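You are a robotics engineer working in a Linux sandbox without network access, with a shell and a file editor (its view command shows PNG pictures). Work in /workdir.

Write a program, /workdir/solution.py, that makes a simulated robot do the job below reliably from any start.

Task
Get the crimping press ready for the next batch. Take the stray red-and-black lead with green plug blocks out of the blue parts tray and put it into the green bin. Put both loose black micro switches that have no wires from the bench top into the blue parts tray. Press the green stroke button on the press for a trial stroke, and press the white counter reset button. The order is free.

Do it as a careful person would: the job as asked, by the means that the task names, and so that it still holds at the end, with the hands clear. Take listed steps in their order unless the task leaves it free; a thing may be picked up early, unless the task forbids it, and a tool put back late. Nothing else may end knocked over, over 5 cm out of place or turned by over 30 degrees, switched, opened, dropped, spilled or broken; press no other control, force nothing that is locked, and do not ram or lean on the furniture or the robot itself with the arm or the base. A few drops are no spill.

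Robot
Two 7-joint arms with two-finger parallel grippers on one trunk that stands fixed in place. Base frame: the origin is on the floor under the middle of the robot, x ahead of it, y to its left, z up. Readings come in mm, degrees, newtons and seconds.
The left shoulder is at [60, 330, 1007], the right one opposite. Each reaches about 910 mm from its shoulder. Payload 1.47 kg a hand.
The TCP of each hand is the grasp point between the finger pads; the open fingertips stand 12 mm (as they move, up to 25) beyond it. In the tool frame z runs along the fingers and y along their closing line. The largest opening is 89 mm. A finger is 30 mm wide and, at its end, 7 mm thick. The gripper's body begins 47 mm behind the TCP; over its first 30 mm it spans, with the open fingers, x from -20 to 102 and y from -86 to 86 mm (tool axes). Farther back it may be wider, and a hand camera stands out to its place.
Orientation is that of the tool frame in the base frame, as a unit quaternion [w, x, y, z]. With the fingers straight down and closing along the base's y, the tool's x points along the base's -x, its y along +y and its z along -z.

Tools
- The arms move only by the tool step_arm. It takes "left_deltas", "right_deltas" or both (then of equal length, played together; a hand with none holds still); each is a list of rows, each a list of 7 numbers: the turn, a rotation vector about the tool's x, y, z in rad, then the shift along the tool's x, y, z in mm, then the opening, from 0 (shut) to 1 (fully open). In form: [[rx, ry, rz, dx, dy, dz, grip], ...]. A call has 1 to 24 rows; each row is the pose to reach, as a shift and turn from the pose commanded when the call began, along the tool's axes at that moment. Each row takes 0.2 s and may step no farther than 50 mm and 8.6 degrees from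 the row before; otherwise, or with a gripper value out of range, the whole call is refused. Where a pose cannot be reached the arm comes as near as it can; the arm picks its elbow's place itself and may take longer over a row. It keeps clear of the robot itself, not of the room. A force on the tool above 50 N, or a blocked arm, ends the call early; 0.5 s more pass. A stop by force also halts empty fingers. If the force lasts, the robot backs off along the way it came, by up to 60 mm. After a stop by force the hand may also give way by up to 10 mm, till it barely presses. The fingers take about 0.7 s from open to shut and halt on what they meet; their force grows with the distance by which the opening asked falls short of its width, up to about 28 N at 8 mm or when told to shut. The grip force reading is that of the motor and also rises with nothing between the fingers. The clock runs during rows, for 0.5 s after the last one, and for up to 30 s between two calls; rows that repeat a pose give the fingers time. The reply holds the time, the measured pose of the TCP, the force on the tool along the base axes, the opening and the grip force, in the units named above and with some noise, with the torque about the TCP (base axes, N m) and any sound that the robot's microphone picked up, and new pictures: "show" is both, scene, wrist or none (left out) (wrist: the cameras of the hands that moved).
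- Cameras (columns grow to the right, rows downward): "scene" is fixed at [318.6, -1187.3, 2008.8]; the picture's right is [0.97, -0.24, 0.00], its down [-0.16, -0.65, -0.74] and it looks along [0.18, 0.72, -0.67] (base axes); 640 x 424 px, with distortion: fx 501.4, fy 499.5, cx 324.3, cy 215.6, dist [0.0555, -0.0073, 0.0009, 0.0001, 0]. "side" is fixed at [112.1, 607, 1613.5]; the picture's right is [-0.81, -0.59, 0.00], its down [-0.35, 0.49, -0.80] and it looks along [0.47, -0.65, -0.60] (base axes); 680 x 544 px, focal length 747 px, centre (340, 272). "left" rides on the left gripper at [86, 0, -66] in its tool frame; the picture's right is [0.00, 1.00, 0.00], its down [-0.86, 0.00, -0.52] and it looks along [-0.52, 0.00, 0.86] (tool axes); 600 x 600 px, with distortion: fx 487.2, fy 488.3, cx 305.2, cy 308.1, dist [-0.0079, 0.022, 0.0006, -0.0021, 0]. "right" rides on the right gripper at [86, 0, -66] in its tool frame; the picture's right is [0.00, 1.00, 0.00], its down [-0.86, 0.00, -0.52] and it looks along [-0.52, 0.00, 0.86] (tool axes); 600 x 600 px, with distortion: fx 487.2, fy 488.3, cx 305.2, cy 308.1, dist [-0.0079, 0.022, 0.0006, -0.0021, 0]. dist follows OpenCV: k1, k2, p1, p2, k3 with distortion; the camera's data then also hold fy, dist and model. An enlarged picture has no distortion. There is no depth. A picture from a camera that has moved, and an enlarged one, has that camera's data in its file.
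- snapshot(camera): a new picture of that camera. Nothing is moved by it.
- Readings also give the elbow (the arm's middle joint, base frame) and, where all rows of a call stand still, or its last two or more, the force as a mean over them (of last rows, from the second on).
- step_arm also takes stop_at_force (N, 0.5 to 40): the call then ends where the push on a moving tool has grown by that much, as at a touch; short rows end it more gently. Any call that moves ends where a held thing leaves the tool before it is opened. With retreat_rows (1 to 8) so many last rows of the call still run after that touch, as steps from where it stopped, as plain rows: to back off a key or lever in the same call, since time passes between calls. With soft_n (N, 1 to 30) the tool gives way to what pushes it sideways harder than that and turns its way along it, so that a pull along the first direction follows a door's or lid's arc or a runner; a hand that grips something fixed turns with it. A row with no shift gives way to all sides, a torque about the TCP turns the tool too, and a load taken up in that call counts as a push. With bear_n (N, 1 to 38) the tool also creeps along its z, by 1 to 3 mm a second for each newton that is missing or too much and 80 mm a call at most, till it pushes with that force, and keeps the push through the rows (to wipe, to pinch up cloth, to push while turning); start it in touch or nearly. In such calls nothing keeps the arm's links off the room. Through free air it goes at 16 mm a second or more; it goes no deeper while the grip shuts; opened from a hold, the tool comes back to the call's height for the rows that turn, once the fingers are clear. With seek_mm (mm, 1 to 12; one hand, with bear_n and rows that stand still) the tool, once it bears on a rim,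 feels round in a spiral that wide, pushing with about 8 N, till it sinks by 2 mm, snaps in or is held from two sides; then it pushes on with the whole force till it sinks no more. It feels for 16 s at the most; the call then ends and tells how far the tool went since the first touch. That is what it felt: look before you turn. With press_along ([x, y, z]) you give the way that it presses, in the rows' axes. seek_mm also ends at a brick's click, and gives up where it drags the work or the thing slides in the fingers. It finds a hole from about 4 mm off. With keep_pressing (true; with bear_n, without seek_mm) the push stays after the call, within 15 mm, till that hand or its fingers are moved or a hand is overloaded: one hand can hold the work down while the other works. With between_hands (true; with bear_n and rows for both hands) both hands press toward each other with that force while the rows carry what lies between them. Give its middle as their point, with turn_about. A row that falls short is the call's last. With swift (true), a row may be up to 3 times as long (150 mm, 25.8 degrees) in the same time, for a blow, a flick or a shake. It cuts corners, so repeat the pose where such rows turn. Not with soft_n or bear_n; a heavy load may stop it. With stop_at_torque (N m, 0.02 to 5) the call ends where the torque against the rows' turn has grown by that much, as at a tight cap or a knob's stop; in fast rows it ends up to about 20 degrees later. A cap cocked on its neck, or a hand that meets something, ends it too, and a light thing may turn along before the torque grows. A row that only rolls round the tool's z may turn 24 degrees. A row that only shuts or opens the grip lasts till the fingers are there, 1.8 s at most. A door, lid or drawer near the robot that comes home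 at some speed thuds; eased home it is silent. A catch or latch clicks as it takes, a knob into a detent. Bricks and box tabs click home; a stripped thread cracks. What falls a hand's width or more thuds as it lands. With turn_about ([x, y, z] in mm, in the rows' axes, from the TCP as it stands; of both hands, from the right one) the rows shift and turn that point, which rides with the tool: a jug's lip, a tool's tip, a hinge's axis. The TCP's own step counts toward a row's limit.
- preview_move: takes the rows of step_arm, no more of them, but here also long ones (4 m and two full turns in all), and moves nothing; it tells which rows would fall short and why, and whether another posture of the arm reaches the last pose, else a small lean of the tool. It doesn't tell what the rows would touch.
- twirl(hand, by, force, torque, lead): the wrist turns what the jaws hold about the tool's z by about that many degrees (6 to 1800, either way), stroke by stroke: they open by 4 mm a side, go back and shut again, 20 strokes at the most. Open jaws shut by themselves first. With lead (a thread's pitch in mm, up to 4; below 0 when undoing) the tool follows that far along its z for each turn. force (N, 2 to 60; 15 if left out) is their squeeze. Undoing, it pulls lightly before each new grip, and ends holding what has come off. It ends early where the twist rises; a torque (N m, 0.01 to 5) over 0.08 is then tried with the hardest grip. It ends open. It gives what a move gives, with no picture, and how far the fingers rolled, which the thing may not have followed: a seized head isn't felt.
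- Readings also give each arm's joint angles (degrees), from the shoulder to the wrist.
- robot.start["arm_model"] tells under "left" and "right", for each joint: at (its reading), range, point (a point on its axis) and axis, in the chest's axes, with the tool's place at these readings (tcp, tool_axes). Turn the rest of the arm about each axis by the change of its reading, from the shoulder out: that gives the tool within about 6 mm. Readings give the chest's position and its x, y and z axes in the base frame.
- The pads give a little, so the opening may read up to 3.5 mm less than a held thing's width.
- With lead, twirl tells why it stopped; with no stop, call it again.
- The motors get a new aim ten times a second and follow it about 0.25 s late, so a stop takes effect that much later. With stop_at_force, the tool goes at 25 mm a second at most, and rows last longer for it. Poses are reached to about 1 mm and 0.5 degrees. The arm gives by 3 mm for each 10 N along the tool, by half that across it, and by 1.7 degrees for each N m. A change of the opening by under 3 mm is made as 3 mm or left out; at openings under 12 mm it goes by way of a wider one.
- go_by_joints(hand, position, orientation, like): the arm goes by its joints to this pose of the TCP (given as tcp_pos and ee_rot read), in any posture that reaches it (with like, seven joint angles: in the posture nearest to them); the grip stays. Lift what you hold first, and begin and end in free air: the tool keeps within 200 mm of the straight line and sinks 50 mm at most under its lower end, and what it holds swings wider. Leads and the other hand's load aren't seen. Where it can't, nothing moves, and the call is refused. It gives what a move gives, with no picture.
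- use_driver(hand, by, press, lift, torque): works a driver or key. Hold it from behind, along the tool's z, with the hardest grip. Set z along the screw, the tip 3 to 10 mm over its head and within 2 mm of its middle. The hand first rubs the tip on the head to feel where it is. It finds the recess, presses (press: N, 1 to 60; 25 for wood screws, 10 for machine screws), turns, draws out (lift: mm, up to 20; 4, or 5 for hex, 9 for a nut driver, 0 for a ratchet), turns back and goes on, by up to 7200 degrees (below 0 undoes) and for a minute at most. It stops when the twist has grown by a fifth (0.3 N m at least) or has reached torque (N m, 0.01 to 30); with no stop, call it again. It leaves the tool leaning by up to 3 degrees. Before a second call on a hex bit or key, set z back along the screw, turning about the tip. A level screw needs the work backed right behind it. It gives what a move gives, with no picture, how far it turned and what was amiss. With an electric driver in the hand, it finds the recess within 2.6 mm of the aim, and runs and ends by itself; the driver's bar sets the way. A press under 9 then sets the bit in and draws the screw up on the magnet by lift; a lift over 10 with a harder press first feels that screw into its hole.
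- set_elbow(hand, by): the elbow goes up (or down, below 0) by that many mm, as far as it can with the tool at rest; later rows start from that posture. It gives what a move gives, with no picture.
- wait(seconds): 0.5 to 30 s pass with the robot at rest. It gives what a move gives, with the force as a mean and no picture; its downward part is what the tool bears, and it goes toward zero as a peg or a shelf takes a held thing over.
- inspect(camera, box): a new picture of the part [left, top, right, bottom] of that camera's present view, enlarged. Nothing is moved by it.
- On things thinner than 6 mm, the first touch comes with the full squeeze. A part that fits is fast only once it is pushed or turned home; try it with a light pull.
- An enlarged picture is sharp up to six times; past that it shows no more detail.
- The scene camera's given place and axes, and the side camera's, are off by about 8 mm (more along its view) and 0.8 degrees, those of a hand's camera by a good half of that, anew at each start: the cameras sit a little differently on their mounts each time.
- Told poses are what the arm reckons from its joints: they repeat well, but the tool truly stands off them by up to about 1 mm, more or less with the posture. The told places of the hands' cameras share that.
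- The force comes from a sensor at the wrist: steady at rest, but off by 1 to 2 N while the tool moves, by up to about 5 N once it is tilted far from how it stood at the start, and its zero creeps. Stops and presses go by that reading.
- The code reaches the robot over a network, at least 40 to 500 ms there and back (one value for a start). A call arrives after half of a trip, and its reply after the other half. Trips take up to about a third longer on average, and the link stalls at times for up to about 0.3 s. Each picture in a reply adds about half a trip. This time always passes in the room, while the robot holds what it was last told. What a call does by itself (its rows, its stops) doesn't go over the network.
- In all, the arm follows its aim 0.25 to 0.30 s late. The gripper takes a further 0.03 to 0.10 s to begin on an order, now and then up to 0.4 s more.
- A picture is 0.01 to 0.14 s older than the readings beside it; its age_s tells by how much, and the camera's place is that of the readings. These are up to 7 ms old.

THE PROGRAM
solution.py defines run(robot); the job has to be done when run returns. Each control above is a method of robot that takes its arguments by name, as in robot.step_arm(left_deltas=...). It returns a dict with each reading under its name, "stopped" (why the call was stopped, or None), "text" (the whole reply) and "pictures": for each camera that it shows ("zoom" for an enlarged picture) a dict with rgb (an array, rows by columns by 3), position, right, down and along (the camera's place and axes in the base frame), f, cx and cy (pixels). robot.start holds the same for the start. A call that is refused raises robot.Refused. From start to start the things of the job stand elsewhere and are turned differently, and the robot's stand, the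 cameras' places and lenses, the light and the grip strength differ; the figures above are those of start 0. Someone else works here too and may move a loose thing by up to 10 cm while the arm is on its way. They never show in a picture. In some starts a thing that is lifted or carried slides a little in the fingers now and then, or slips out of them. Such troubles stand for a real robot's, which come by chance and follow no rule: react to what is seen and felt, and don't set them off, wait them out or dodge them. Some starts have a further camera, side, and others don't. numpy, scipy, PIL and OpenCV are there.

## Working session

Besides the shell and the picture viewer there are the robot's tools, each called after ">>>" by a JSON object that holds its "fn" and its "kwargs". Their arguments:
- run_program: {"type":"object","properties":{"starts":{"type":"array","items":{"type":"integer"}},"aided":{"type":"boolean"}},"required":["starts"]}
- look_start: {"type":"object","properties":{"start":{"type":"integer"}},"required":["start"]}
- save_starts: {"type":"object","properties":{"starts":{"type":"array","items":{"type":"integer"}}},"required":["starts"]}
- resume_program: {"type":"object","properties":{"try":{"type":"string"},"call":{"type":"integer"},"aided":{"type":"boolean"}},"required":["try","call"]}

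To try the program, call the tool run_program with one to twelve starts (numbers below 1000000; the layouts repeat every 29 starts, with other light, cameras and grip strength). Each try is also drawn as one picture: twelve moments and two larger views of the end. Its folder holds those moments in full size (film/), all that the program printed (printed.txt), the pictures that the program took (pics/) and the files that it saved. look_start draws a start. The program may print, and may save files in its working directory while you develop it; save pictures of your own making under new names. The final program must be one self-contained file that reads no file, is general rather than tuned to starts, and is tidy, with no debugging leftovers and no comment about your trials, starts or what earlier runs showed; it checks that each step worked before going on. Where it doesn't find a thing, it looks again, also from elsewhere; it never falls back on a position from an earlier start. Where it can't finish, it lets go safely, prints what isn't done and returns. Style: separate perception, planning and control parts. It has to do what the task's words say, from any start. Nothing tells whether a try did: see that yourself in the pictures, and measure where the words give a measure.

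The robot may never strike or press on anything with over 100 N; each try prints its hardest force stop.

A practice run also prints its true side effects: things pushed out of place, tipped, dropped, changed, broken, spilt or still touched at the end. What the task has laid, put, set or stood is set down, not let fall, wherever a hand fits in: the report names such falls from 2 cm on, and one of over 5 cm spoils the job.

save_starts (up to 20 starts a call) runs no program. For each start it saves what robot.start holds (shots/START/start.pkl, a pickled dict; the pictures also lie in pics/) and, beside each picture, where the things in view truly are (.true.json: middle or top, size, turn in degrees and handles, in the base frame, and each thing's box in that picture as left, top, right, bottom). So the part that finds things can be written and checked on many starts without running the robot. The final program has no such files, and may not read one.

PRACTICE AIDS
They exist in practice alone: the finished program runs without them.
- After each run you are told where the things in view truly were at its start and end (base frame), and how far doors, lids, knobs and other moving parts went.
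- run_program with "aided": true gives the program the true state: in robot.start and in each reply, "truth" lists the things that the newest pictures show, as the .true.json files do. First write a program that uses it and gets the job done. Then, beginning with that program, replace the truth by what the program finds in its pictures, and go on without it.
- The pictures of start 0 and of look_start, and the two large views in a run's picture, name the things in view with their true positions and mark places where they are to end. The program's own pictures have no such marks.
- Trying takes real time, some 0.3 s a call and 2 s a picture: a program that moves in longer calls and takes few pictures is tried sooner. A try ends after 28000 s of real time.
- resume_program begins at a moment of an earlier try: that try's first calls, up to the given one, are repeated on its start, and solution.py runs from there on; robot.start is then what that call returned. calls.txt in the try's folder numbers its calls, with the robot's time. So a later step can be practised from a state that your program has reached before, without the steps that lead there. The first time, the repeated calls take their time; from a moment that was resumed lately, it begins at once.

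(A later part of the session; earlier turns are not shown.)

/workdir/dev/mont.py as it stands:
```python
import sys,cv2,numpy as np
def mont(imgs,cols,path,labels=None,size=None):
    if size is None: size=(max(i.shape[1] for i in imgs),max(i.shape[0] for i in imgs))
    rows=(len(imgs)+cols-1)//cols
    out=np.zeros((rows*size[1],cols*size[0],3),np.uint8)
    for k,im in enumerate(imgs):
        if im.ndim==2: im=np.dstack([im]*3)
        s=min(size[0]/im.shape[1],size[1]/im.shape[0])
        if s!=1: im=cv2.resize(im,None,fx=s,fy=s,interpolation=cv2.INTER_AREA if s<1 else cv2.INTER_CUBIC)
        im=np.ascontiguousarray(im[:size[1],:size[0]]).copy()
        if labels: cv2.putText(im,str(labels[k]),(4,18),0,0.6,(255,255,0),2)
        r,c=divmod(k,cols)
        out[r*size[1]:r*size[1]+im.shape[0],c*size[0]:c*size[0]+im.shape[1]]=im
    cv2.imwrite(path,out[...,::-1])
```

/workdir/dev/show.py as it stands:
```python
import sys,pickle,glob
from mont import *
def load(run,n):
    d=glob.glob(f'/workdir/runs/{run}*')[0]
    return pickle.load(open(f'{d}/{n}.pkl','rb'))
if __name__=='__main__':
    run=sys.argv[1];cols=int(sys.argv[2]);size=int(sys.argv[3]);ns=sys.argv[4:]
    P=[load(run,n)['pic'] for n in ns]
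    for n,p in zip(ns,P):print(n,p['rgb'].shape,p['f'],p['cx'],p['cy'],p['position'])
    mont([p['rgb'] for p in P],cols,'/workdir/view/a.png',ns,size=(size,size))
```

```bash
cd /workdir; cat src/90_benchjob.py
```

```text
# ======================================================================================
# Control: the lead and the switches
# ======================================================================================

class Setback(Exception):
    """An attempt failed in a way that a fresh look may mend."""


class Slip(Setback):
    """The load left the fingers."""


class Snag(Setback):
    """The load held on to the bench."""


@dataclass
class Load:
    """What the hand holds: its points in the tool frame, and the pose at which it was taken."""
    points: np.ndarray
    taken_at: Pose


class BenchJob:
    """Moves the lead and the switches with the right hand."""

    ATTEMPTS = 7
    # Points on the bench in the press's frame, with the camera's side and tilt in degrees.
    SURVEY = ((-110, -320, 130, 22), (-70, -480, 90, 25), (-20, -330, -5, 25), (20, -300, -100, 22),
              (-80, -700, -100, 24), (-60, -670, -10, 22), (-80, -700, 120, 24))

    def __init__(self, robot, press):
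        self.arm = Arm(robot, "right", rest_roll=0.0)
        self.cell = Cell(press, press.origin[2] - PRESS_HEIGHT)
        self.calibrated = False
        self.views = []              # of the last survey; emptied when things may have changed
        self.spots = None            # places from that survey that may hold a loose switch
        self.first_views = []        # of the first survey
        self.other_leads = None      # the ferrites of the leads that belong on the bench
        self.set_down = []           # where switches were put into the tray
        self.left_over_tray = 0      # switches that left the hand there in a setback
        self.missed = []             # where the look from over a thing did not show it
        self.tied = []               # where switches did not come free
        self.empty_searches = 0
        self.failed_grasps = []
        self.load = None

    @property
    def planner(self):
        return Planner(self.arm.reach, self.cell.obstacles)

    # ---- moving and looking

    def _travel(self, pose):
        load = self.load.points if self.load else NO_LOAD
        route = pose and self.planner.route(self.arm.pose, pose, self.arm.opening, load)
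        if not route:
            raise Setback("there is no free way")
        for step in route:
            arrived = self.arm.move(step)
            self._check_load()
            if not arrived:
                raise Setback("the arm fell short")

    def _rest(self):
        self._travel(Pose(self.arm.reach.shoulder + REST_PLACE, 0.0))
        if self.arm.twist > rad(8):
            self.arm.untwist()

    def _go(self, pose):
        """Travel to a pose, by way of the rest posture if the arm is twisted and the hand is empty."""
        if pose and self.arm.twist > rad(35) and not self.load:
            with suppress(Setback):
                self._rest()
        self._travel(pose)

    def _check_load(self):
        if self.load and self.arm.is_empty:
            self.load = None
            raise Slip("it slipped out of the fingers")

    def _look_at(self, target, yaw, tilt, distance):
        self._go(self.planner.viewpoint(target, yaw, tilt, distance))
        return self.arm.look()

    def _survey(self, turn=0.0):
        """Look over the bench from all sides, and find the tray and the bin."""
        self.arm.set_opening(FULL_OPENING)
        with suppress(Setback):
            self._rest()
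        views = []
        for x, y, yaw, tilt in self.SURVEY:
            with suppress(Setback):
                views.append(self._look_at(self.cell.bench.to_base([x, y, 0.0]), rad(yaw) + turn, rad(tilt), 490))
        if not self.calibrated:
            self.arm.mount, details = calibrate([view.picture for view in views], -UP)
            level = bench_level(details, self.cell.level)
            self.calibrated, self.cell.level = level is not None, level or self.cell.level
            views = [view.remounted(self.arm.mount) for view in views]
        for model in (TRAY, BIN):
            placement = find_container(views, model, self.cell.level)
            if placement is None:
                raise Setback("the tray or the bin was not found")
            self.cell.places[model] = placement
        self.views, self.spots, self.first_views = views, None, self.first_views or views

    def _find_again(self, model):
        """Look past the load at a container, from one side after another. How far it has moved."""
        known = self.cell.places[model]
        middle = known.to_base([0.0, 0.0, model.height / 2])
        roll = self.arm.reach.roll(self.arm.pose)
        for side in sorted(rad([100, 30, -30, -100]), key=lambda side: abs(side - roll)):
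            yaw = self.arm.reach.bearing(middle) + side
            view = self._look_at(middle - 45 * heading(yaw), yaw, rad(20), 470)
            placement = find_container([view], model, self.cell.level)
            if placement is not None:
                self.cell.places[model] = placement
                return np.linalg.norm(placement.origin - known.origin)
        raise Setback("the tray or the bin was not found")

    # ---- picking up and setting down

    def _hover(self, grasp):
        if grasp is None:
            raise Setback("there is no room for a grasp")
        self.arm.set_opening(grasp.opening)
        self._go(grasp.pose.backed(HOVER))
        return self.arm.look()

    def _latest(self, sighting, again, place):
        """The sighting from over a thing. Without one the thing has been moved, unless it was
        missed there before and then found again: in that case the earlier sighting stands."""
        if again is None and all(np.linalg.norm(place - other) > 10 for other in self.missed):
            self.missed.append(place)
            raise Setback("it has moved")
        return again or sighting

    def _take(self, grasp, points, rise):
        """Feel down to the support, come up by `rise`, shut the fingers on the thing with these points, and lift."""
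        arm = self.arm
        if not arm.move(grasp.pose.backed(18.0), stride=15.0, tolerance=0.8):
            raise Setback("the way down was blocked")
        arm.touch(grasp.pose.backed(-14.0), rise)
        if abs(grasp.pose.axes[2, 1]) > 0.14:        # one finger is lower: closer together, they get deeper
            arm.set_opening(grasp.width + 2.0)
            arm.touch(arm.pose.backed(-6.0), 0.0, stride=0.6)
        arm.grip(grasp.width)
        if arm.is_empty or arm.width > grasp.width + 4:
            raise Setback("the grasp missed")
        self.load = Load((points - grasp.pose.position) @ grasp.pose.axes, arm.pose)
        snagged = arm.feel(arm.pose.backed(14.0), force=5.0)
        self._check_load()
        if snagged or not arm.move(grasp.pose.backed(HOVER), stride=15.0):
            self._check_load()
            raise Snag("it does not come free")

    def _release(self, above):
        self.arm.set_opening(self.arm.width + 6.0)
        self.load = None
        self.arm.feel(self.arm.pose.backed(10.0), force=6.0)
        self.arm.move(above, stride=20.0)

    def _put(self, model, plan, height):
        """Carry the load over a container, make sure that it still stands there, and set the load down.
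        `plan` gives the pose for that, and is told where the way down has been blocked.
        Returns the load's new place, and the view from over it that was taken before."""
        arm, blocked, confirmed = self.arm, [], False
        for _ in range(4):
            pose = plan(blocked)
            if pose is None:
                raise Setback("there is no room to set it down")
            above = pose.shifted(height * UP)
            self._go(above)
            view = arm.look()
            if confirmed or is_still_there(view, model, self.cell.places[model]):
                arm.move(above, tolerance=0.8)
                if not arm.feel(pose.shifted(16 * UP), force=6.0, stride=5.0):
                    arm.touch(pose.shifted(-12 * UP), 0.0)
                self._check_load()
                if arm.pose.position[2] < pose.position[2] + 14:
                    place = arm.pose.position + arm.pose.axes @ self.load.points.mean(0)
                    self._release(above)
                    return place, view
                blocked.append(pose.position)
                arm.move(above, stride=20.0)
            confirmed = self._find_again(model) < model.play
        raise Setback("the way into the container was blocked")

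    def _is_over_tray(self, margin):
        return TRAY.holds(self.cell.places[TRAY], self.arm.pose.position, margin)

    def _lower_load(self):
        """Over the heap in the tray, straight down. From elsewhere back to where it was taken, if there is a way."""
        arm, source = self.arm, self.load.taken_at
        with suppress(Setback):
            if arm.miss(source) > HOVER + 10 and not self._is_over_tray(HEAP_MARGIN):
                self._travel(source.backed(HOVER))
        below = replace(arm.pose, position=at_height(arm.pose.position, self.cell.level))
        if not arm.is_empty:
            arm.touch(source.backed(-14.0) if arm.miss(source) <= HOVER + 10 else below, 0.0, stride=3.0)

    def _back_off(self):
        """Set down whatever is held, and lift the hand clear."""
        arm = self.arm
        if self.load:
            self._lower_load()
        if arm.opening == 0.0:
            arm.set_opening(arm.width + 6.0)
        self.load = None
        if arm.pose.position[2] < self.cell.level + BIN.height + 70:
            arm.move(arm.pose.backed(25.0), stride=15.0)
            top = at_height(arm.pose.position, self.cell.level + BIN.height + 90)
            arm.move(self.planner.within_reach(replace(arm.pose, position=top)), stride=20.0)

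    def _persist(self, step, name):
        """Try a step until it works, with a new survey after each setback, refused call or failed fit."""
        for attempt in range(self.ATTEMPTS):
            try:
                if not self.views:
                    self._survey(rad((0, 25, -25)[attempt % 3]))
                return step(attempt)
            except (Setback, self.arm.robot.Refused, ValueError, IndexError, cv2.error) as setback:
                print(f"{name}: {setback}")
                self._back_off()
                self.views = []
        raise Unfinished(f"gave up after {self.ATTEMPTS} attempts")

    # ---- the lead

    def _lead_is_in_bin(self):
        placement = self.cell.places[BIN]
        self.arm.set_opening(FULL_OPENING)
        side = self.arm.reach.bearing(placement.origin)
        return lies_in_bin(self._look_at(placement.origin, side, 0.0, 440), placement)

    def _look_for_lead(self, place, reach, attempt):
        """A close look at a place, from a side that changes with the attempt."""
        self.arm.set_opening(FULL_OPENING)
        side = self.arm.reach.bearing(place) + rad((120, -120, 60)[attempt % 3])
        leads = leads_near(self._look_at(place, side, rad(15), 380), place, reach)
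        for lead in leads:
            if all(np.linalg.norm(lead.ferrite.origin - other) > 25 for other in self.other_leads):
                return lead
        raise Setback("the lead was not found")

    def _find_lead(self, attempt):
        """From the survey, else by a look into the tray. Once dropped, it may hang on a rim."""
        if self.other_leads is None:
            self.other_leads = bench_leads(self.views, self.cell)
        place = stray_ferrite(self.views, self.cell, self.other_leads, (None, 45, 90, 135) if attempt else (None,))
        if place is not None:
            return self._look_for_lead(place, 25, attempt)
        heap = self.cell.places[TRAY].to_base([0.0, 0.0, TRAY.floor + FERRITE_RADIUS])
        return self._look_for_lead(heap, TRAY.inside[0], attempt)

    def _take_lead(self, lead):
        view = self._hover(plan_lead_grasp(self.planner, lead))
        lead = replace(lead, ferrite=self._latest(lead, lead_again(view, lead), lead.ferrite.origin).ferrite)
        grasp = plan_lead_grasp(self.planner, lead)
        if grasp is None or self.arm.miss(grasp.pose.backed(HOVER)) > 25:
            self._hover(grasp)
        self._take(grasp, lead.hanging, rise=0.3)
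        return grasp

    def _move_lead(self, attempt):
        if attempt and self._lead_is_in_bin():
            print("The lead has come to lie in the bin.")
            return
        lead = self._find_lead(attempt)
        grasp = self._take_lead(lead)
        shift = plan_drawing_nearer(self.planner, self.cell, lead, grasp)
        if shift is not None:
            nearer = grasp.pose.shifted(shift)
            self._put(TRAY, lambda _: nearer, OVER_TRAY)
            self._take_lead(self._look_for_lead(lead.ferrite.origin + shift, 25, attempt))
        self._put(BIN, lambda _: plan_into_bin(self.planner, self.cell, self.arm.width + 6, self.load.points), OVER_BIN)
        if not self._lead_is_in_bin():
            raise Setback("it does not lie wholly in the bin")

    def move_lead(self):
        self._persist(self._move_lead, "lead")

    # ---- the switches

    def _shows_well(self, view, spot):
        sight = view.origin - spot
        return (np.linalg.norm(sight) < 460 and unit(sight)[2] > 0.78 and self.planner.has_sight(self.arm.pose, spot)
                and view.sees(Plan(spot, 40, 20).points).all())

    def _look_closely(self, spot, side):
        """A view of a spot from a side of the arm's line to it, or None if the hand can't get there."""
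        with suppress(Setback):
            return self._look_at(spot, self.arm.reach.bearing(spot) + side, rad(22), 360)
        return None

    def _candidates_at(self, view, spot, reach):
        """The switches around a spot that may be loose, the likeliest first, each with its enlarged picture."""
        close, found = self.cell.bench_view(self.arm.zoom(view, spot, 62)), []
        for switch in switches_near(close, spot, reach):
            switch.is_new = has_arrived(switch, self.cell.level, self.first_views, self.views)
            if (switch.may_be_loose and all(np.linalg.norm(switch.centre - place) > 12 for place in self.tied)
                    and not is_ferrite(close, at_height(switch.centre, self.cell.level))):
                found.append((switch, close))
        return sorted(found, key=lambda sighting: -(sighting[0].is_new + sighting[0].is_bare))

    def _confirmed(self, switch, close):
        """Look at a candidate from further sides. Its plainest sighting if it proves loose, else None."""
        found, spot = [(switch, close)], at_height(switch.centre, self.cell.level)
        for side in np.copysign(1.0, self.arm.reach.roll(self.arm.pose)) * rad([-80, -135, -25, 30, 135]):
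            view = self._look_closely(spot, side)
            if view is None:
                continue
            again = [seen for seen in self._candidates_at(view, spot, switch.leeway) if seen[0].agrees_with(switch)]
            if not again:
                break
            found.append(again[0])
            if is_loose([seen for seen, _ in found]):
                return max(found, key=lambda sighting: sighting[0].likeness)
        return None

    def _find_loose_switch(self, attempt):
        """Enlarge one spot after another until a switch proves to have no wires."""
        if self.spots is None:
            self.spots = busy_spots(self.views, self.cell)
        self.arm.set_opening(FULL_OPENING)
        view = None
        while self.spots:
            spot = self.spots.pop(0)
            if view is None or not self._shows_well(view, spot):
                view = self._look_closely(spot, rad((90, -90, 0)[attempt % 3]))
            for candidate in self._candidates_at(view, spot, 20) if view else []:
                view, found = None, self._confirmed(*candidate)
                if found:
                    return found
        return None

    def _carry_switch(self, switch, close):
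        clutter = Clutter(close, switch, self.cell.level)
        grasp = plan_switch_grasp(self.planner, switch, clutter, self.cell.level, self.failed_grasps)
        view = self.cell.bench_view(self._hover(grasp))
        seen = self._latest(switch, switch_again(view, switch, self.cell.level), switch.centre)
        self.failed_grasps.append(grasp)
        self._take(replace(grasp, pose=grasp.pose.shifted(seen.centre - switch.centre)), seen.points, rise=0.8)
        self.failed_grasps = []

        def plan(blocked):
            return plan_into_tray(self.planner, self.cell, self.arm.pose, self.arm.width + 6, self.set_down + blocked)

        place, before = self._put(TRAY, plan, OVER_TRAY)
        if not has_appeared(before, self.arm.look(), place):
            raise Slip("it does not show where it was set down")
        self.set_down.append(place)

    def _move_switch(self, attempt):
        found = self._find_loose_switch(attempt)
        if found is None:
            self.empty_searches, self.tied = self.empty_searches + 1, []
            if self.left_over_tray and self.empty_searches >= 2:
                self.left_over_tray -= 1
                print("A switch left the hand over the tray and was not found on the bench: it is taken to be in.")
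                return
            raise Setback("no loose switch was found")
        self.empty_searches = 0
        try:
            self._carry_switch(*found)
        except Snag:
            self.tied.append(found[0].centre)
            raise
        except Setback as setback:
            if self.load and self._is_over_tray(HEAP_MARGIN) or isinstance(setback, Slip) and self._is_over_tray(-20):
                self.left_over_tray += 1
                self.set_down.append(self.arm.pose.position)
            raise

    def move_switch(self):
        self._persist(self._move_switch, "switch")

    def park(self):
        self._back_off()
        with suppress(Setback):
            self._rest()
```

```bash
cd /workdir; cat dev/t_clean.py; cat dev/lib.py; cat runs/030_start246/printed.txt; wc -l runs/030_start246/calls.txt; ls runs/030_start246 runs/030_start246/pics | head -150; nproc
```

```text
from lib import *
import json
from PIL import Image
def pic(f):
    d=json.load(open(f.replace('.png','.json'))); d['rgb']=np.array(Image.open(f).convert('RGB')); return d
def cal(run):
    D=f'/workdir/runs/{run}/pics/'; c=f'/tmp/cal_{run}.pkl'
    if not os.path.exists(c):
        sv=[pic(f) for f in sorted(glob.glob(D+'*_right.png'))[1:8]]
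        mount,det=calibrate(sv,-UP); pickle.dump((mount,bench_level(det,750.)),open(c,'wb'))
    return pickle.load(open(c,'rb'))
def sh(s): return f"{s.centre.round(1)} y{np.degrees(yaw_of(s.axes[:,0])):.0f} up{s.axes[2].round(1)} s{s.likeness:.2f} w{s.wiring:.2f}"
def zooms(run,P,margin=110):
    mount,level=cal(run); Q=np.array(P,float)+[0,0,level-750]
    for f in sorted(glob.glob(f'/workdir/runs/{run}/pics/*_zoom.png'),key=lambda f:int(os.path.basename(f).split('_')[0])):
        d=json.load(open(f.replace('.png','.json'))); d['rgb']=np.zeros((600,600,3),'u1')
        if View(d,mount).shows(Q,margin): yield int(os.path.basename(f).split('_')[0]),View(pic(f),mount),Q,level
if __name__=='__main__':
    run,P=sys.argv[1],eval(sys.argv[2]); first=int(sys.argv[3]) if len(sys.argv)>3 else 0
    ims=[];lab=[]
    for n,v,Q,level in zooms(run,P):
        if n<first: continue
        x,y=v.project(Q).astype(int); ims.append(v.rgb[y-110:y+110,x-110:x+110]*1.3); lab.append(str(n))
        print(n,round(np.degrees(yaw_of(v.origin-Q))),[sh(s) for s in switches_near(v,at_height(Q,level),8)])
        if len(ims)==16: break
    out(ims,4,330,lab)
import glob,sys,pickle,time
src=''.join(open(f).read() for f in sorted(glob.glob('/workdir/src/*.py')))
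import os
if not os.path.exists('/tmp/allsrc.py') or open('/tmp/allsrc.py').read()!=src: open('/tmp/allsrc.py','w').write(src)
sys.path.insert(0,'/tmp')
from allsrc import *
from mont import mont
from show import load
np.set_printoptions(precision=2,suppress=True,linewidth=160)
def out(ims,cols,size=None,labels=None,name='a'):
    mont([np.clip(i,0,255).astype('u1') for i in ims],cols,f'/workdir/view/{name}.png',labels,size and (size,size))
import os
def V(run,n,mount=None):
    f=glob.glob(f'/workdir/runs/{run}*/d{n:03d}_*.pkl')[0]
    d=pickle.load(open(f,'rb'))
    if 'picture' not in d: return d
    v=View(d['picture'],d['mount'] if mount is None else mount)
    v.hidden=np.unpackbits(d['hidden'])[:v.hidden.size].reshape(v.hidden.shape)>0
    v.point=d.get('point')
    return v
switch: the grasp missed
switch: no loose switch was found
switch: no loose switch was found
switch: it has moved
switch: no loose switch was found
switch: no loose switch was found
switch: it does not show where it was set down
switch: no loose switch was found
Not done: the second switch into the tray (gave up after 7 attempts)
763 runs/030_start246/calls.txt
runs/030_start246:
calls.txt
film
film.png
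pics
printed.txt
solution.py

runs/030_start246/pics:
000_left.json
000_left.png
000_right.json
000_right.png
000_scene.json
000_scene.png
000_side.json
000_side.png
002_left.json
002_left.png
003_left.json
003_left.png
005_left.json
005_left.png
008_left.json
008_left.png
010_left.json
010_left.png
014_left.json
014_left.png
028_left.json
028_left.png
046_left.json
046_left.png
056_right.json
056_right.png
058_right.json
058_right.png
061_right.json
061_right.png
063_right.json
063_right.png
069_right.json
069_right.png
071_right.json
071_right.png
074_right.json
074_right.png
078_right.json
078_right.png
082_right.json
082_right.png
095_right.json
095_right.png
110_right.json
110_right.png
115_right.json
115_right.png
116_zoom.json
116_zoom.png
118_right.json
118_right.png
119_zoom.json
119_zoom.png
123_right.json
123_right.png
124_zoom.json
124_zoom.png
130_right.json
130_right.png
145_right.json
145_right.png
147_right.json
147_right.png
149_right.json
149_right.png
152_right.json
152_right.png
156_right.json
156_right.png
158_right.json
158_right.png
160_right.json
160_right.png
165_right.json
165_right.png
166_zoom.json
166_zoom.png
168_right.json
168_right.png
169_zoom.json
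169_zoom.png
173_right.json
173_right.png
174_zoom.json
174_zoom.png
176_right.json
176_right.png
177_zoom.json
177_zoom.png
181_right.json
181_right.png
182_zoom.json
182_zoom.png
184_right.json
184_right.png
185_zoom.json
185_zoom.png
187_right.json
187_right.png
188_zoom.json
188_zoom.png
191_right.json
191_right.png
192_zoom.json
192_zoom.png
196_right.json
196_right.png
197_zoom.json
197_zoom.png
200_right.json
200_right.png
212_right.json
212_right.png
221_right.json
221_right.png
226_right.json
226_right.png
227_zoom.json
227_zoom.png
229_right.json
229_right.png
230_zoom.json
230_zoom.png
231_zoom.json
231_zoom.png
232_zoom.json
232_zoom.png
235_right.json
235_right.png
236_zoom.json
236_zoom.png
238_right.json
238_right.png
239_zoom.json
239_zoom.png
241_right.json
241_right.png
242_zoom.json
242_zoom.png
243_zoom.json
2
```

```bash
cd /workdir; cat src/75_grasps.py; cat src/20_models.py; cat src/80_control.py; cat src/99_run.py
```

```text
# ======================================================================================
# Planning: grasps and set-downs
# ======================================================================================

HOVER = 60.0                         # how far back the hand takes its last look before a grasp
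OVER_BIN = BIN.height + 55.0         # how far over their floors the hand enters the containers
OVER_TRAY = TRAY.height - TRAY.floor + 28.0
HEAP_MARGIN = 66.0                   # from the tray's rim to where the heap bears what is set on it


@dataclass
class Grasp:
    """The pose at which the fingertips touch down, their opening, and the thing's width."""
    pose: Pose
    opening: float
    width: float


def touching_down(pose, opening, z):
    """The pose moved along the fingers until their lowest corner is at height `z`."""
    axes = pose.axes
    reach = np.abs(axes[2, :2]) @ [FINGER_HALF_WIDTH, opening / 2 + FINGER_THICKNESS]
    lowest = pose.position[2] + tip_length(opening) * axes[2, 2] - reach
    return pose.backed((lowest - z) / axes[2, 2])


def bite(grasp, point):
    """How far the fingertips reach past a point."""
    return tip_length(grasp.opening) - (point - grasp.pose.position) @ grasp.pose.axes[:, 2]


def can_approach(planner, grasp, margin):
    poses = [grasp.pose.backed(distance) for distance in (0.0, HOVER / 2, HOVER)]
    return (all(planner.reach.allows(pose) for pose in poses)
            and all(planner.clearance(pose, grasp.opening) > margin for pose in poses))


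def leaning(yaw, pitch, roll):
    return pitch * heading(yaw) + roll * heading(yaw + np.pi / 2)


def plan_lead_grasp(planner, lead):
    """Across the ferrite, as upright as reach and walls allow."""
    centre, options = lead.ferrite.origin, []
    pitches, rolls = rad(np.arange(-24, 25, 4)), rad(np.arange(-26, 27, 2))
    for flip, pitch, roll, rise in product((0.0, np.pi), pitches, rolls, (0, 4)):
        yaw = lead.ferrite.yaw + flip
        pose = Pose(centre, yaw, leaning(yaw, pitch, roll))
        pose = pose.shifted(np.clip(20 * pitch, -4, 4) * pose.axes[:, 0])
        grasp = Grasp(touching_down(pose, 27.0, centre[2] - FERRITE_RADIUS + rise), 27.0, 2 * FERRITE_RADIUS + 2)
        options.append((0.3 * abs(planner.reach.roll(pose)) - bite(grasp, centre), grasp))
    grasps = (cheapest(options, lambda grasp: can_approach(planner, grasp, margin)) for margin in (10.0, 1.0))
    return next(filter(None, grasps), None)


def plan_drawing_nearer(planner, cell, lead, grasp):
    """At full stretch the hand leans, and gets only a shallow hold on the lead. In that case, the
    shift over the tray's heap that brings the lead nearest to the arm; else None."""
    if abs(grasp.pose.axes[2, 1]) < np.sin(rad(18)) or cell.holder(lead.ferrite.origin) is not TRAY:
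        return None
    placement, outward, options = cell.places[TRAY], heading(planner.reach.bearing(lead.ferrite.origin)), []
    for x, y in product(np.linspace(-100, 100, 21), np.linspace(-70, 70, 15)):
        shift = at_height(placement.to_base([x, y, 0.0]) - lead.ferrite.origin, 0.0)
        if shift @ outward < -25 and TRAY.holds(placement, lead.outline + shift, margin=32).all():
            options.append((shift @ outward, shift))
    return cheapest(options, lambda shift: planner.clearance(grasp.pose.shifted(shift), grasp.opening) > 10)


def plan_switch_grasp(planner, switch, clutter, level, failed):
    """On two faces of the body if there is room for that. Grasps like the `failed` ones cost more."""
    points, options = switch.points, []
    crowding = 0.2 if switch.stands_on_edge else 1.0      # on edge, it rises above the clutter
    for turn, gap, slide in product(rad(np.arange(0, 360, 15)), (6.0, 3.5), (0.0, 5.0, -5.0, 10.0, -10.0)):
        yaw = switch.yaw + turn
        along, across = heading(yaw), heading(yaw + np.pi / 2)
        spread = (points - switch.centre) @ across
        opening = np.ptp(spread) + 2 * gap
        middle = switch.centre + (spread.max() + spread.min()) / 2 * across + slide * along
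        x, y = np.meshgrid(np.linspace(-1, 1, 17) * FINGER_HALF_WIDTH,
                           opening / 2 + np.arange(1 - gap, FINGER_THICKNESS + 0.1, 1.5))
        swept = middle + np.outer([x, x], along) + np.outer([y, -y], across)
        cost = (4 * abs(np.sin(turn)) + 4 * abs(np.sin(2 * turn)) + 0.4 * (6 - gap) + 0.015 * slide ** 2
                + crowding * clutter.cost(swept) + 0.3 * abs(planner.reach.roll(Pose(middle, yaw)))
                + 1.5 * (not planner.has_sight(Pose(middle + (HOVER + 20) * UP, yaw), switch.centre))
                + 4 * sum(abs(np.sin(yaw - other.pose.yaw)) < 0.2 for other in failed))
        for pitch, roll in product(rad([0, 8, -8, 16, -16, 24, -24]), rad([0, 5, -5])):
            pose = touching_down(Pose(middle, yaw, leaning(yaw, pitch, roll)), opening, level)
            grasp = Grasp(pose, opening, np.ptp(spread))
            depth = bite(grasp, switch.centre)
            if depth > -0.7:
                options.append((cost - 0.8 * min(depth, 3.3) + 3 * abs(pitch) + 3 * abs(roll), grasp))
    grasps = (cheapest(options, lambda grasp: can_approach(planner, grasp, margin)) for margin in (8.0, 3.0))
    return next(filter(None, grasps), None)


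def plan_into_bin(planner, cell, opening, load):
    """The pose on the bin's floor that leaves the hand and the lead the most room."""
    placement, options = cell.places[BIN], []
    for flip, turn, pitch, x, y in product((0.0, np.pi), rad(np.arange(-18, 19, 6)), rad([0, 6, -6, 12, -12]),
                                           (0, 8, -8, 16, -16), (0, 2, -2)):
        yaw = placement.yaw + flip + turn
        pose = Pose(placement.to_base([x, y, BIN.floor]), yaw, leaning(yaw, pitch, 0.0))
        pose = touching_down(pose, opening, cell.level + BIN.floor)
        if planner.reach.allows(pose) and planner.reach.allows(pose.shifted(OVER_BIN * UP)):
            room = np.array(BIN.inside) - np.abs(placement.to_local(load @ pose.axes.T + pose.position)[:, :2])
            hand = planner.clearance(pose, opening)
            options.append((-2 * min(hand, 12.0) - min(room.min(), 12.0) + 8 * abs(pitch)
                            + 0.3 * abs(planner.reach.roll(pose)), (pose, hand)))
    found = cheapest(options, lambda option: option[1] > 2.0)
    return found and found[0]


def plan_into_tray(planner, cell, start, opening, taken):
    """A near pose on the heap, well off the press and the `taken` points, and if it can be, off the heap's edge."""
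    placement, options = cell.places[TRAY], []
    for x, y, turn, lean in product(np.linspace(-110, 110, 9), np.linspace(-60, 60, 5),
                                    rad([0, 45, -45, 90, -90]), rad([0, 8, 16, 24])):
        spot = placement.to_base([x, y, TRAY.floor])
        if all(np.linalg.norm((spot - point)[:2]) > 50 for point in taken):
            pose = Pose(spot, start.yaw + turn, lean * heading(planner.reach.bearing(spot)))
            outlying = max(abs(x) - 83, 0) + max(abs(y) - 30, 0)
            options.append((np.linalg.norm(spot - start.position) + 3 * outlying + 60 * abs(turn) + 500 * lean,
                            touching_down(pose, opening, spot[2])))
    return cheapest(options, lambda pose: planner.reach.allows(pose.shifted(OVER_TRAY * UP))
                    and planner.clearance(pose, opening) > 15
                    and planner.clearance(pose.shifted(2 * OVER_TRAY * UP), opening) > 45)


# ======================================================================================
# Models of the hand and of the things in the cell
# ======================================================================================

FULL_OPENING = 89.0
CAMERA_ON_TOOL = np.array([86.0, 0.0, -66.0])
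CAMERA_SQUINT = rad(31.0)            # between the camera's axis and the fingers
FINGER_HALF_WIDTH, FINGER_THICKNESS = 16.5, 7.0
WRIST_BEHIND_TOOL, WRIST_OFFSET, WRIST_REACH = 247.0, 76.0, 641.0
ROLL_LIMIT = rad(155)
REST_PLACE = np.array([300.0, 0.0, 150.0])                   # of the tool, from the shoulder
REST_POSTURE = [0.0, -31.0, 0.0, 114.0, 0.0, 97.0, 0.0]      # joint angles in degrees
GIVE = 0.3                           # of the arm along the tool, in mm for each newton


def tip_length(opening):
    """How far the fingertips stand beyond the TCP; the fingers swing on 55 mm links."""
    return np.sqrt(55.0 ** 2 - (opening / 2 - 9.0) ** 2) - 30.0


def finger_boxes(opening):
    """Pads, finger backs, links and knuckles, as pairs of corners in the tool frame."""
    tip, gap = tip_length(opening), opening / 2
    one_side = [((-FINGER_HALF_WIDTH, gap, tip - 42), (FINGER_HALF_WIDTH, gap + FINGER_THICKNESS, tip)),
                ((-10, gap, tip - 42), (10, gap + 13, tip - 10)),
                ((-14, gap * 0.7, -50), (14, gap + 22, tip - 38)),
                ((-7, 30, -55 - 0.6 * gap), (7, 53 + 0.8 * gap, tip - 56))]
    return [np.array(box, float) * [1, side, 1] for box in one_side for side in (1, -1)]


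HAND_BODY = [np.array(box, float) for box in (
    ((-27, -53, -85), (29, 53, -47)), ((-39, -53, -157), (38, 53, -85)),
    ((-58, -22, -122), (-33, 22, -84)), ((-45, -56, -290), (45, 45, -157)),
    ((38, -6, -128), (80, 6, -95)), ((74, -14, -100), (100, 14, -68)), ((90, -14, -100), (111, 14, -78)))]


def corners(box):
    return np.array(list(product(*np.transpose(box))))


def rounded_outline(half_x, half_y, radius, z):
    return [(sx * (half_x - radius + radius * np.cos(a)), sy * (half_y - radius + radius * np.sin(a)), z)
            for sx, sy in product((1, -1), repeat=2) for a in rad([0, 30, 60, 90])]


@dataclass(frozen=True)
class Container:
    """An open box with its long side along x and its origin on the bench under its middle.
    Sizes are half lengths. `play` is how far it may stand off its known place without harm."""
    rim: tuple
    foot: tuple
    inside: tuple
    corner: float
    height: float
    floor: float
    play: float

    @property
    def outline(self):
        return np.array(rounded_outline(*self.rim, self.corner, self.height)
                        + rounded_outline(*self.foot, self.corner, 0.0))

    @property
    def walls(self):
        (x, y), (inner_x, inner_y) = self.rim, self.inside
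        pair = (((inner_x, -y, 0), (x + 2, y, self.height)), ((-x, inner_y, 0), (x, y + 2, self.height)))
        return [np.array(box, float) * [side, side, 1] for box in pair for side in (1, -1)]

    def holds(self, placement, points, margin=0.0):
        return np.all(np.abs(placement.to_local(points)[..., :2]) < np.array(self.rim) - margin, axis=-1)


BIN = Container(rim=(115.5, 73), foot=(111, 69), inside=(106, 68), corner=5, height=125, floor=4, play=5.5)
TRAY = Container(rim=(182, 131), foot=(163, 112), inside=(165, 114), corner=15, height=80, floor=65, play=13)

# The press has its origin in the stroke button, x into the machine and y to the left.
PRESS_HEIGHT = 378.0                 # of the buttons over the press's foot
BUTTON_HEIGHT = 5.0                  # of a button's face over its middle
RESET_PROUD = 2.7                    # how far the reset button's disc stands before that middle
STROKE_DIAMETER, RESET_DIAMETER, KNOB_DISTANCE = 22.0, 13.0, 101.0
COUNTER_WINDOW = ((-14.0, 30.0), (22.0, 41.0))
PRESS_BOXES = [np.array(box, float) for box in (
    ((-35, -70, -378), (420, 160, 95)),          # frame, head and flywheel
    ((-75, -100, -378), (0, 450, -290)),         # foot and feed
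    ((-55, -20, -378), (0, 200, -90)),           # applicator
    ((-40, -215, -378), (-5, 0, -290)),          # spent carrier strip
    ((-105, 200, -378), (0, 480, 300)),          # strip guide
    ((-70, -190, 222), (-10, 395, 522)),         # terminal reel, in three steps
    ((-70, -148, 122), (-10, 353, 622)),
    ((-70, -48, 80), (-10, 253, 665)))]

WORK_AREA = np.array([(-245.0, -740.0), (190.0, -110.0)])    # the bench beside the press

FERRITE_LENGTH, FERRITE_RADIUS, RED_WIRE_SPAN = 29.0, 7.0, 147.0

# A micro switch has its origin in the body, x toward the lever and y along the body.
SWITCH_BODY, SWITCH_RADIUS = np.array([11.5, 20.3, 6.5]), 20.0
SWITCH_HOLES, HOLE_RADIUS = ((-1.85, 4.8), (-1.85, -4.8)), 1.15
SLEEVE_TIPS = np.array([(-14.7, 7.4, 0.0), (-14.7, -0.7, 0.0)])
BARE_TERMINAL = (-7.8, -8.0, 0.0)
SWITCH_PARTS = (                     # middle, size, turn about z, brightness
    ((0.0, 0.0, 0.0), SWITCH_BODY, 0.0, 130),
    ((-10.2, 7.4, 0.0), (9.0, 3.0, 3.8), 0.0, 60),
    ((-10.2, -0.7, 0.0), (9.0, 3.0, 3.8), 0.0, 60),
    (BARE_TERMINAL, (4.1, 0.9, 3.5), 0.0, 255),
    ((9.05, 0.15, 0.0), (0.8, 18.9, 4.0), rad(-17.3), 255))
# It rests on either face, or on edge: on either end, on a corner and a sleeve, or on the lever.
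FLAT_RESTS = [turned([angle, 0.0, 0.0]) for angle in rad([0, 180])]
EDGE_RESTS = [turned([rad(90), 0.0, 0.0]) @ turned_about_z(angle) for angle in rad([0, 180, 41, -73])]


# ======================================================================================
# Control: an arm
# ======================================================================================

class Arm:
    """One arm: straight and guarded moves, its gripper and its camera."""

    def __init__(self, robot, side, rest_roll):
        self.robot, self.side = robot, side
        start = robot.start
        shoulder = np.array(start["arm_model"][side]["point"][0]) @ np.array(start["chest axes"])
        self.reach = Reach(shoulder + start["chest position"], rest_roll)
        self.mount = np.zeros(6)
        self.opening = FULL_OPENING
        self._read(start)

    def _read(self, reply):
        axes = Rotation.from_quat(np.roll(reply[f"{self.side}_ee_rot"], -1)).as_matrix()
        self.pose = Pose.from_axes(reply[f"{self.side}_tcp_pos"], axes)
        self.joints = reply[f"{self.side}_joint angles"]
        self.width = reply[f"{self.side}_gripper_width"]
        self.force = np.array(reply[f"{self.side}_contact_force"])
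        self.stopped = reply["stopped"]
        self.heard = str(reply.get("heard", ""))

    def _play(self, poses, openings=None, **options):
        axes = self.pose.axes
        rows = [[*Rotation.from_matrix(axes.T @ pose.axes).as_rotvec(),
                 *((pose.position - self.pose.position) @ axes), opening / FULL_OPENING]
                for pose, opening in zip(poses, openings or [self.opening] * len(poses))]
        self._read(self.robot.step_arm(**{f"{self.side}_deltas": np.array(rows).tolist()}, **options))

    def miss(self, pose):
        turn = Rotation.from_matrix(self.pose.axes.T @ pose.axes).magnitude()
        return max(np.linalg.norm(pose.position - self.pose.position), 100 * turn)

    def move(self, goal, stride=45.0, tolerance=6.0):
        """Go straight to a pose. False if the move was stopped or fell short."""
        for _ in range(3):
            while len(poses := self.reach.between(self.pose, goal, stride)) > 22:
                self._play(poses[:22])
                if self.stopped or self.miss(poses[21]) > 25:
                    return False
            self._play(poses)
            if self.stopped or self.miss(goal) <= tolerance:
                break
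        return not self.stopped and self.miss(goal) < 6.0

    def feel(self, goal, force, stride=2.0):
        """Go slowly toward a pose. True if something was met on the way, or a load was lost."""
        poses = self.reach.between(self.pose, goal, stride)
        for first in range(0, len(poses), 24):
            self._play(poses[first:first + 24], stop_at_force=force)
            if self.stopped:
                return True
        return False

    def touch(self, goal, rise, stride=1.2):
        """Feel toward a pose, then ease off until the tool is `rise` clear of what it met."""
        way, unloaded = unit(goal.position - self.pose.position), self.force
        if self.feel(goal, 2.5, stride):
            self.nudge(-way * (rise + GIVE * max((unloaded - self.force) @ way, 0.0)))

    @property
    def is_empty(self):
        return self.width < 3.0 or "left the tool" in (self.stopped or "")

    def nudge(self, shift):
        """Shift the aim by a little, whatever holds the tool back, and let the force settle."""
        self._play([self.pose.shifted(shift)] * 3)

    def set_opening(self, opening):
        self.opening = float(np.clip(opening, 0.0, FULL_OPENING))
        self._play([self.pose] * 3)

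    def grip(self, width):
        """Shut the fingers on a thing of about that width, by small steps until they are on it."""
        openings = [*np.arange(self.opening - 3.2, max(width - 4.0, 0.0), -3.2), 0.0, 0.0, 0.0]
        self.opening = 0.0
        self._play([self.pose] * len(openings), openings)

    @property
    def twist(self):
        """Of the upper arm. It builds up over straight moves, and uses up the shoulder's range."""
        return rad(abs(self.joints[2]))

    def untwist(self):
        """Go by the joints to the rest posture, with the tool ending where it is."""
        orientation = np.roll(Rotation.from_matrix(self.pose.axes).as_quat(), 1)
        with suppress(self.robot.Refused):
            self._read(self.robot.go_by_joints(hand=self.side, position=self.pose.position.tolist(),
                                               orientation=orientation.tolist(), like=REST_POSTURE))

    def look(self):
        picture = self.robot.snapshot(camera=self.side)["pictures"][self.side]
        view = View(picture, self.mount)
        view.hidden = hand_mask(view, self.pose, self.width)
        return view

    def zoom(self, view, point, half_width):
        """An enlarged picture around a point. `view` must have been taken from the present pose."""
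        half = view.focal[0] * half_width / ((point - view.origin) @ view.axes[:, 2])
        half = int(np.clip(half, 50, view.size.min() / 2))
        centre = np.clip(np.round(view.project(point)), half, view.size - half).astype(int)
        box = [*(centre - half).tolist(), *(centre + half).tolist()]
        close = View(self.robot.inspect(camera=self.side, box=box)["pictures"]["zoom"], self.mount)
        close.hidden = hand_mask(close, self.pose, self.width, margin=20)
        return close


# ======================================================================================
# The whole job
# ======================================================================================

def run(robot):
    undone = []

    def do(step, name):
        try:
            step()
        except (Unfinished, robot.Refused) as reason:
            undone.append(name)
            print(f"Not done: {name} ({reason})")

    press = PressJob(robot)
    do(press.find_panel, "finding the press, and with it the whole job")
    if press.panel is not None:
        do(press.trial_stroke, "the trial stroke")
        do(press.reset_counter, "the counter reset")
    do(press.park, "parking the left hand")
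    if press.panel is not None:
        bench = BenchJob(robot, press.panel.press)
        do(bench.move_lead, "the lead into the bin")
        do(bench.move_switch, "the first switch into the tray")
        do(bench.move_switch, "the second switch into the tray")
        do(bench.park, "parking the right hand")
    if not undone:
        print("The press is ready.")
```

```bash
cd /workdir/dev; time python t_clean.py 030_start246 "[424,-93,753]"; sed -n 170,230p ../runs/030_start246/calls.txt | cut -c1-200
```

```text
116 112 ['[424.8 -92.6 758. ] y26 up[0. 0. 1.] s0.70 w0.01']
177 -56 ['[424.8 -92.2 758. ] y26 up[0. 0. 1.] s0.71 w0.00']
192 -60 ['[424.8 -91.8 758. ] y26 up[0. 0. 1.] s0.70 w0.01']
197 114 ['[424.8 -92.6 758. ] y26 up[0. 0. 1.] s0.72 w0.01']
318 -53 []
474 -5 []
516 114 []
595 -53 []
718 15 []
778 114 []
170 382.7 s step_arm
171 383.4 s step_arm
172 388.1 s step_arm
173 389.3 s step_arm
174 391.1 s step_arm
175 393.2 s step_arm
176 394.6 s step_arm
177 395.8 s step_arm
178 397.8 s step_arm
179 398.6 s step_arm
180 398.7 s snapshot
181 399.8 s step_arm
182 401.5 s step_arm
183 405.9 s step_arm
184 407.1 s step_arm
185 408.4 s step_arm
186 410.2 s step_arm
187 411.5 s step_arm
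188 411.6 s snapshot
189 413.2 s step_arm
190 415.1 s step_arm
191 419.3 s step_arm
192 420.6 s step_arm
193 420.7 s snapshot
194 420.8 s inspect
195 424.7 s step_arm
196 424.7 s snapshot
197 424.8 s inspect
198 427.7 s inspect
199 431.1 s inspect
200 436.9 s step_arm
201 437.0 s snapshot
202 437.1 s inspect
203 443.6 s step_arm
204 443.7 s snapshot
205 443.8 s inspect
206 449.2 s step_arm
207 449.2 s snapshot
208 449.4 s inspect
209 451.6 s inspect
210 460.1 s step_arm
211 462.1 s step_arm
212 462.1 s snapshot
213 462.2 s inspect
214 469.8 s step_arm
215 471.6 s step_arm
216 471.6 s snapshot
217 471.8 s inspect
218 473.8 s inspect
219 479.2 s step_arm
220 479.3 s snapshot
221 479.4 s inspect
222 485.1 s step_arm
223 485.1 s snapshot
224 485.3 s inspect
225 492.3 s step_arm
226 492.3 s snapshot
227 492.5 s inspect
228 497.6 s step_arm
229 497.7 s snapshot
230 497.8 s inspect
real	0m24.751s
user	0m25.806s
sys	0m0.314s
```

View /workdir/view/a.png

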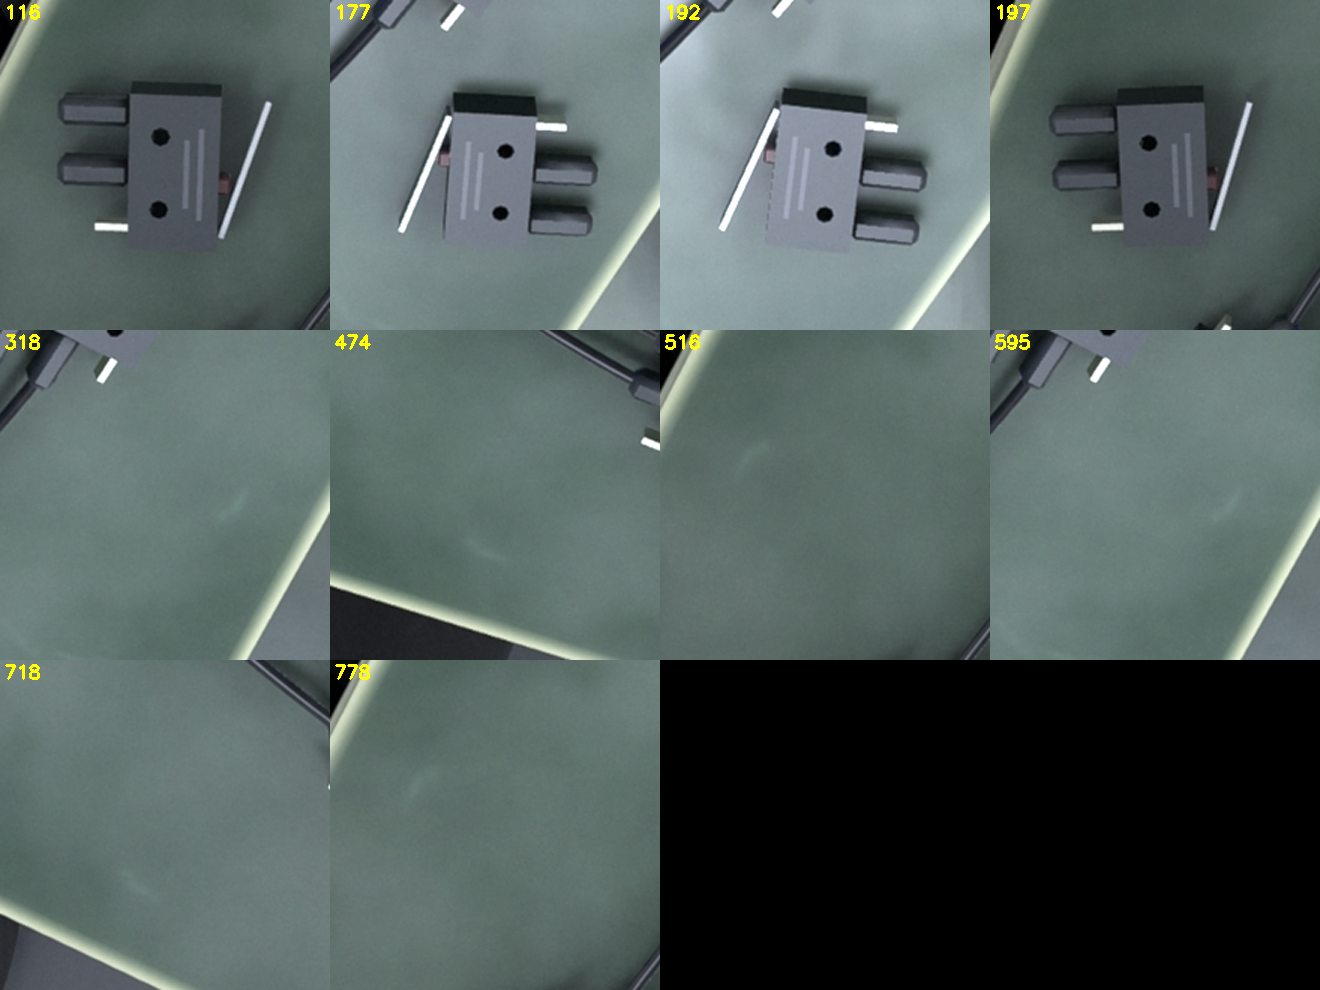

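```bash
cd /workdir/dev; time python t_clean.py 030_start246 "[545,-259,753]"; sed -n 90,150p ../runs/030_start246/calls.txt | cut -c1-200 | tr '\n' ';'
```

```text
119 101 ['[ 545.8 -259.   758. ] y16 up[0. 0. 1.] s0.74 w0.01']
124 -51 ['[ 545.8 -259.   758. ] y16 up[0. 0. 1.] s0.79 w0.00']
185 -91 []
321 -91 []
480 -7 []
484 95 []
487 156 []
520 106 []
524 -83 []
599 -91 []
726 -9 []
729 96 []
732 156 []
90 196.2 s step_arm;91 201.4 s step_arm;92 202.5 s step_arm;93 202.6 s snapshot;94 202.7 s inspect;95 207.2 s step_arm;96 207.3 s snapshot;97 207.4 s inspect;98 216.4 s step_arm;99 217.5 s step_arm;100 217.6 s snapshot;101 217.7 s inspect;102 230.3 s step_arm;103 231.2 s step_arm;104 235.6 s step_arm;105 237.1 s step_arm;106 237.2 s snapshot;107 238.7 s step_arm;108 239.5 s step_arm;109 244.4 s step_arm;110 245.5 s step_arm;111 247.4 s step_arm;112 248.8 s step_arm;113 249.7 s step_arm;114 252.1 s step_arm;115 253.9 s step_arm;116 256.8 s step_arm;117 262.0 s step_arm;118 263.0 s step_arm;119 263.1 s snapshot;120 265.3 s step_arm;121 265.4 s snapshot;122 269.4 s step_arm;123 269.5 s snapshot;124 274.7 s step_arm;125 275.7 s step_arm;126 275.8 s snapshot;127 281.1 s step_arm;128 285.5 s step_arm;129 285.6 s snapshot;130 289.9 s step_arm;131 289.9 s snapshot;132 294.8 s step_arm;133 294.9 s snapshot;134 303.8 s step_arm;135 308.9 s step_arm;136 311.4 s step_arm;137 311.5 s snapshot;138 311.6 s inspect;139 317.0 s step_arm;140 317.0 s snapshot;141 317.2 s inspect;142 324.6 s step_arm;143 326.2 s step_arm;144 326.3 s snapshot;145 326.4 s inspect;146 333.5 s step_arm;147 333.6 s snapshot;148 333.7 s inspect;149 339.9 s step_arm;150 344.1 s step_arm;
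real	0m23.863s
user	0m23.045s
sys	0m0.348s
```

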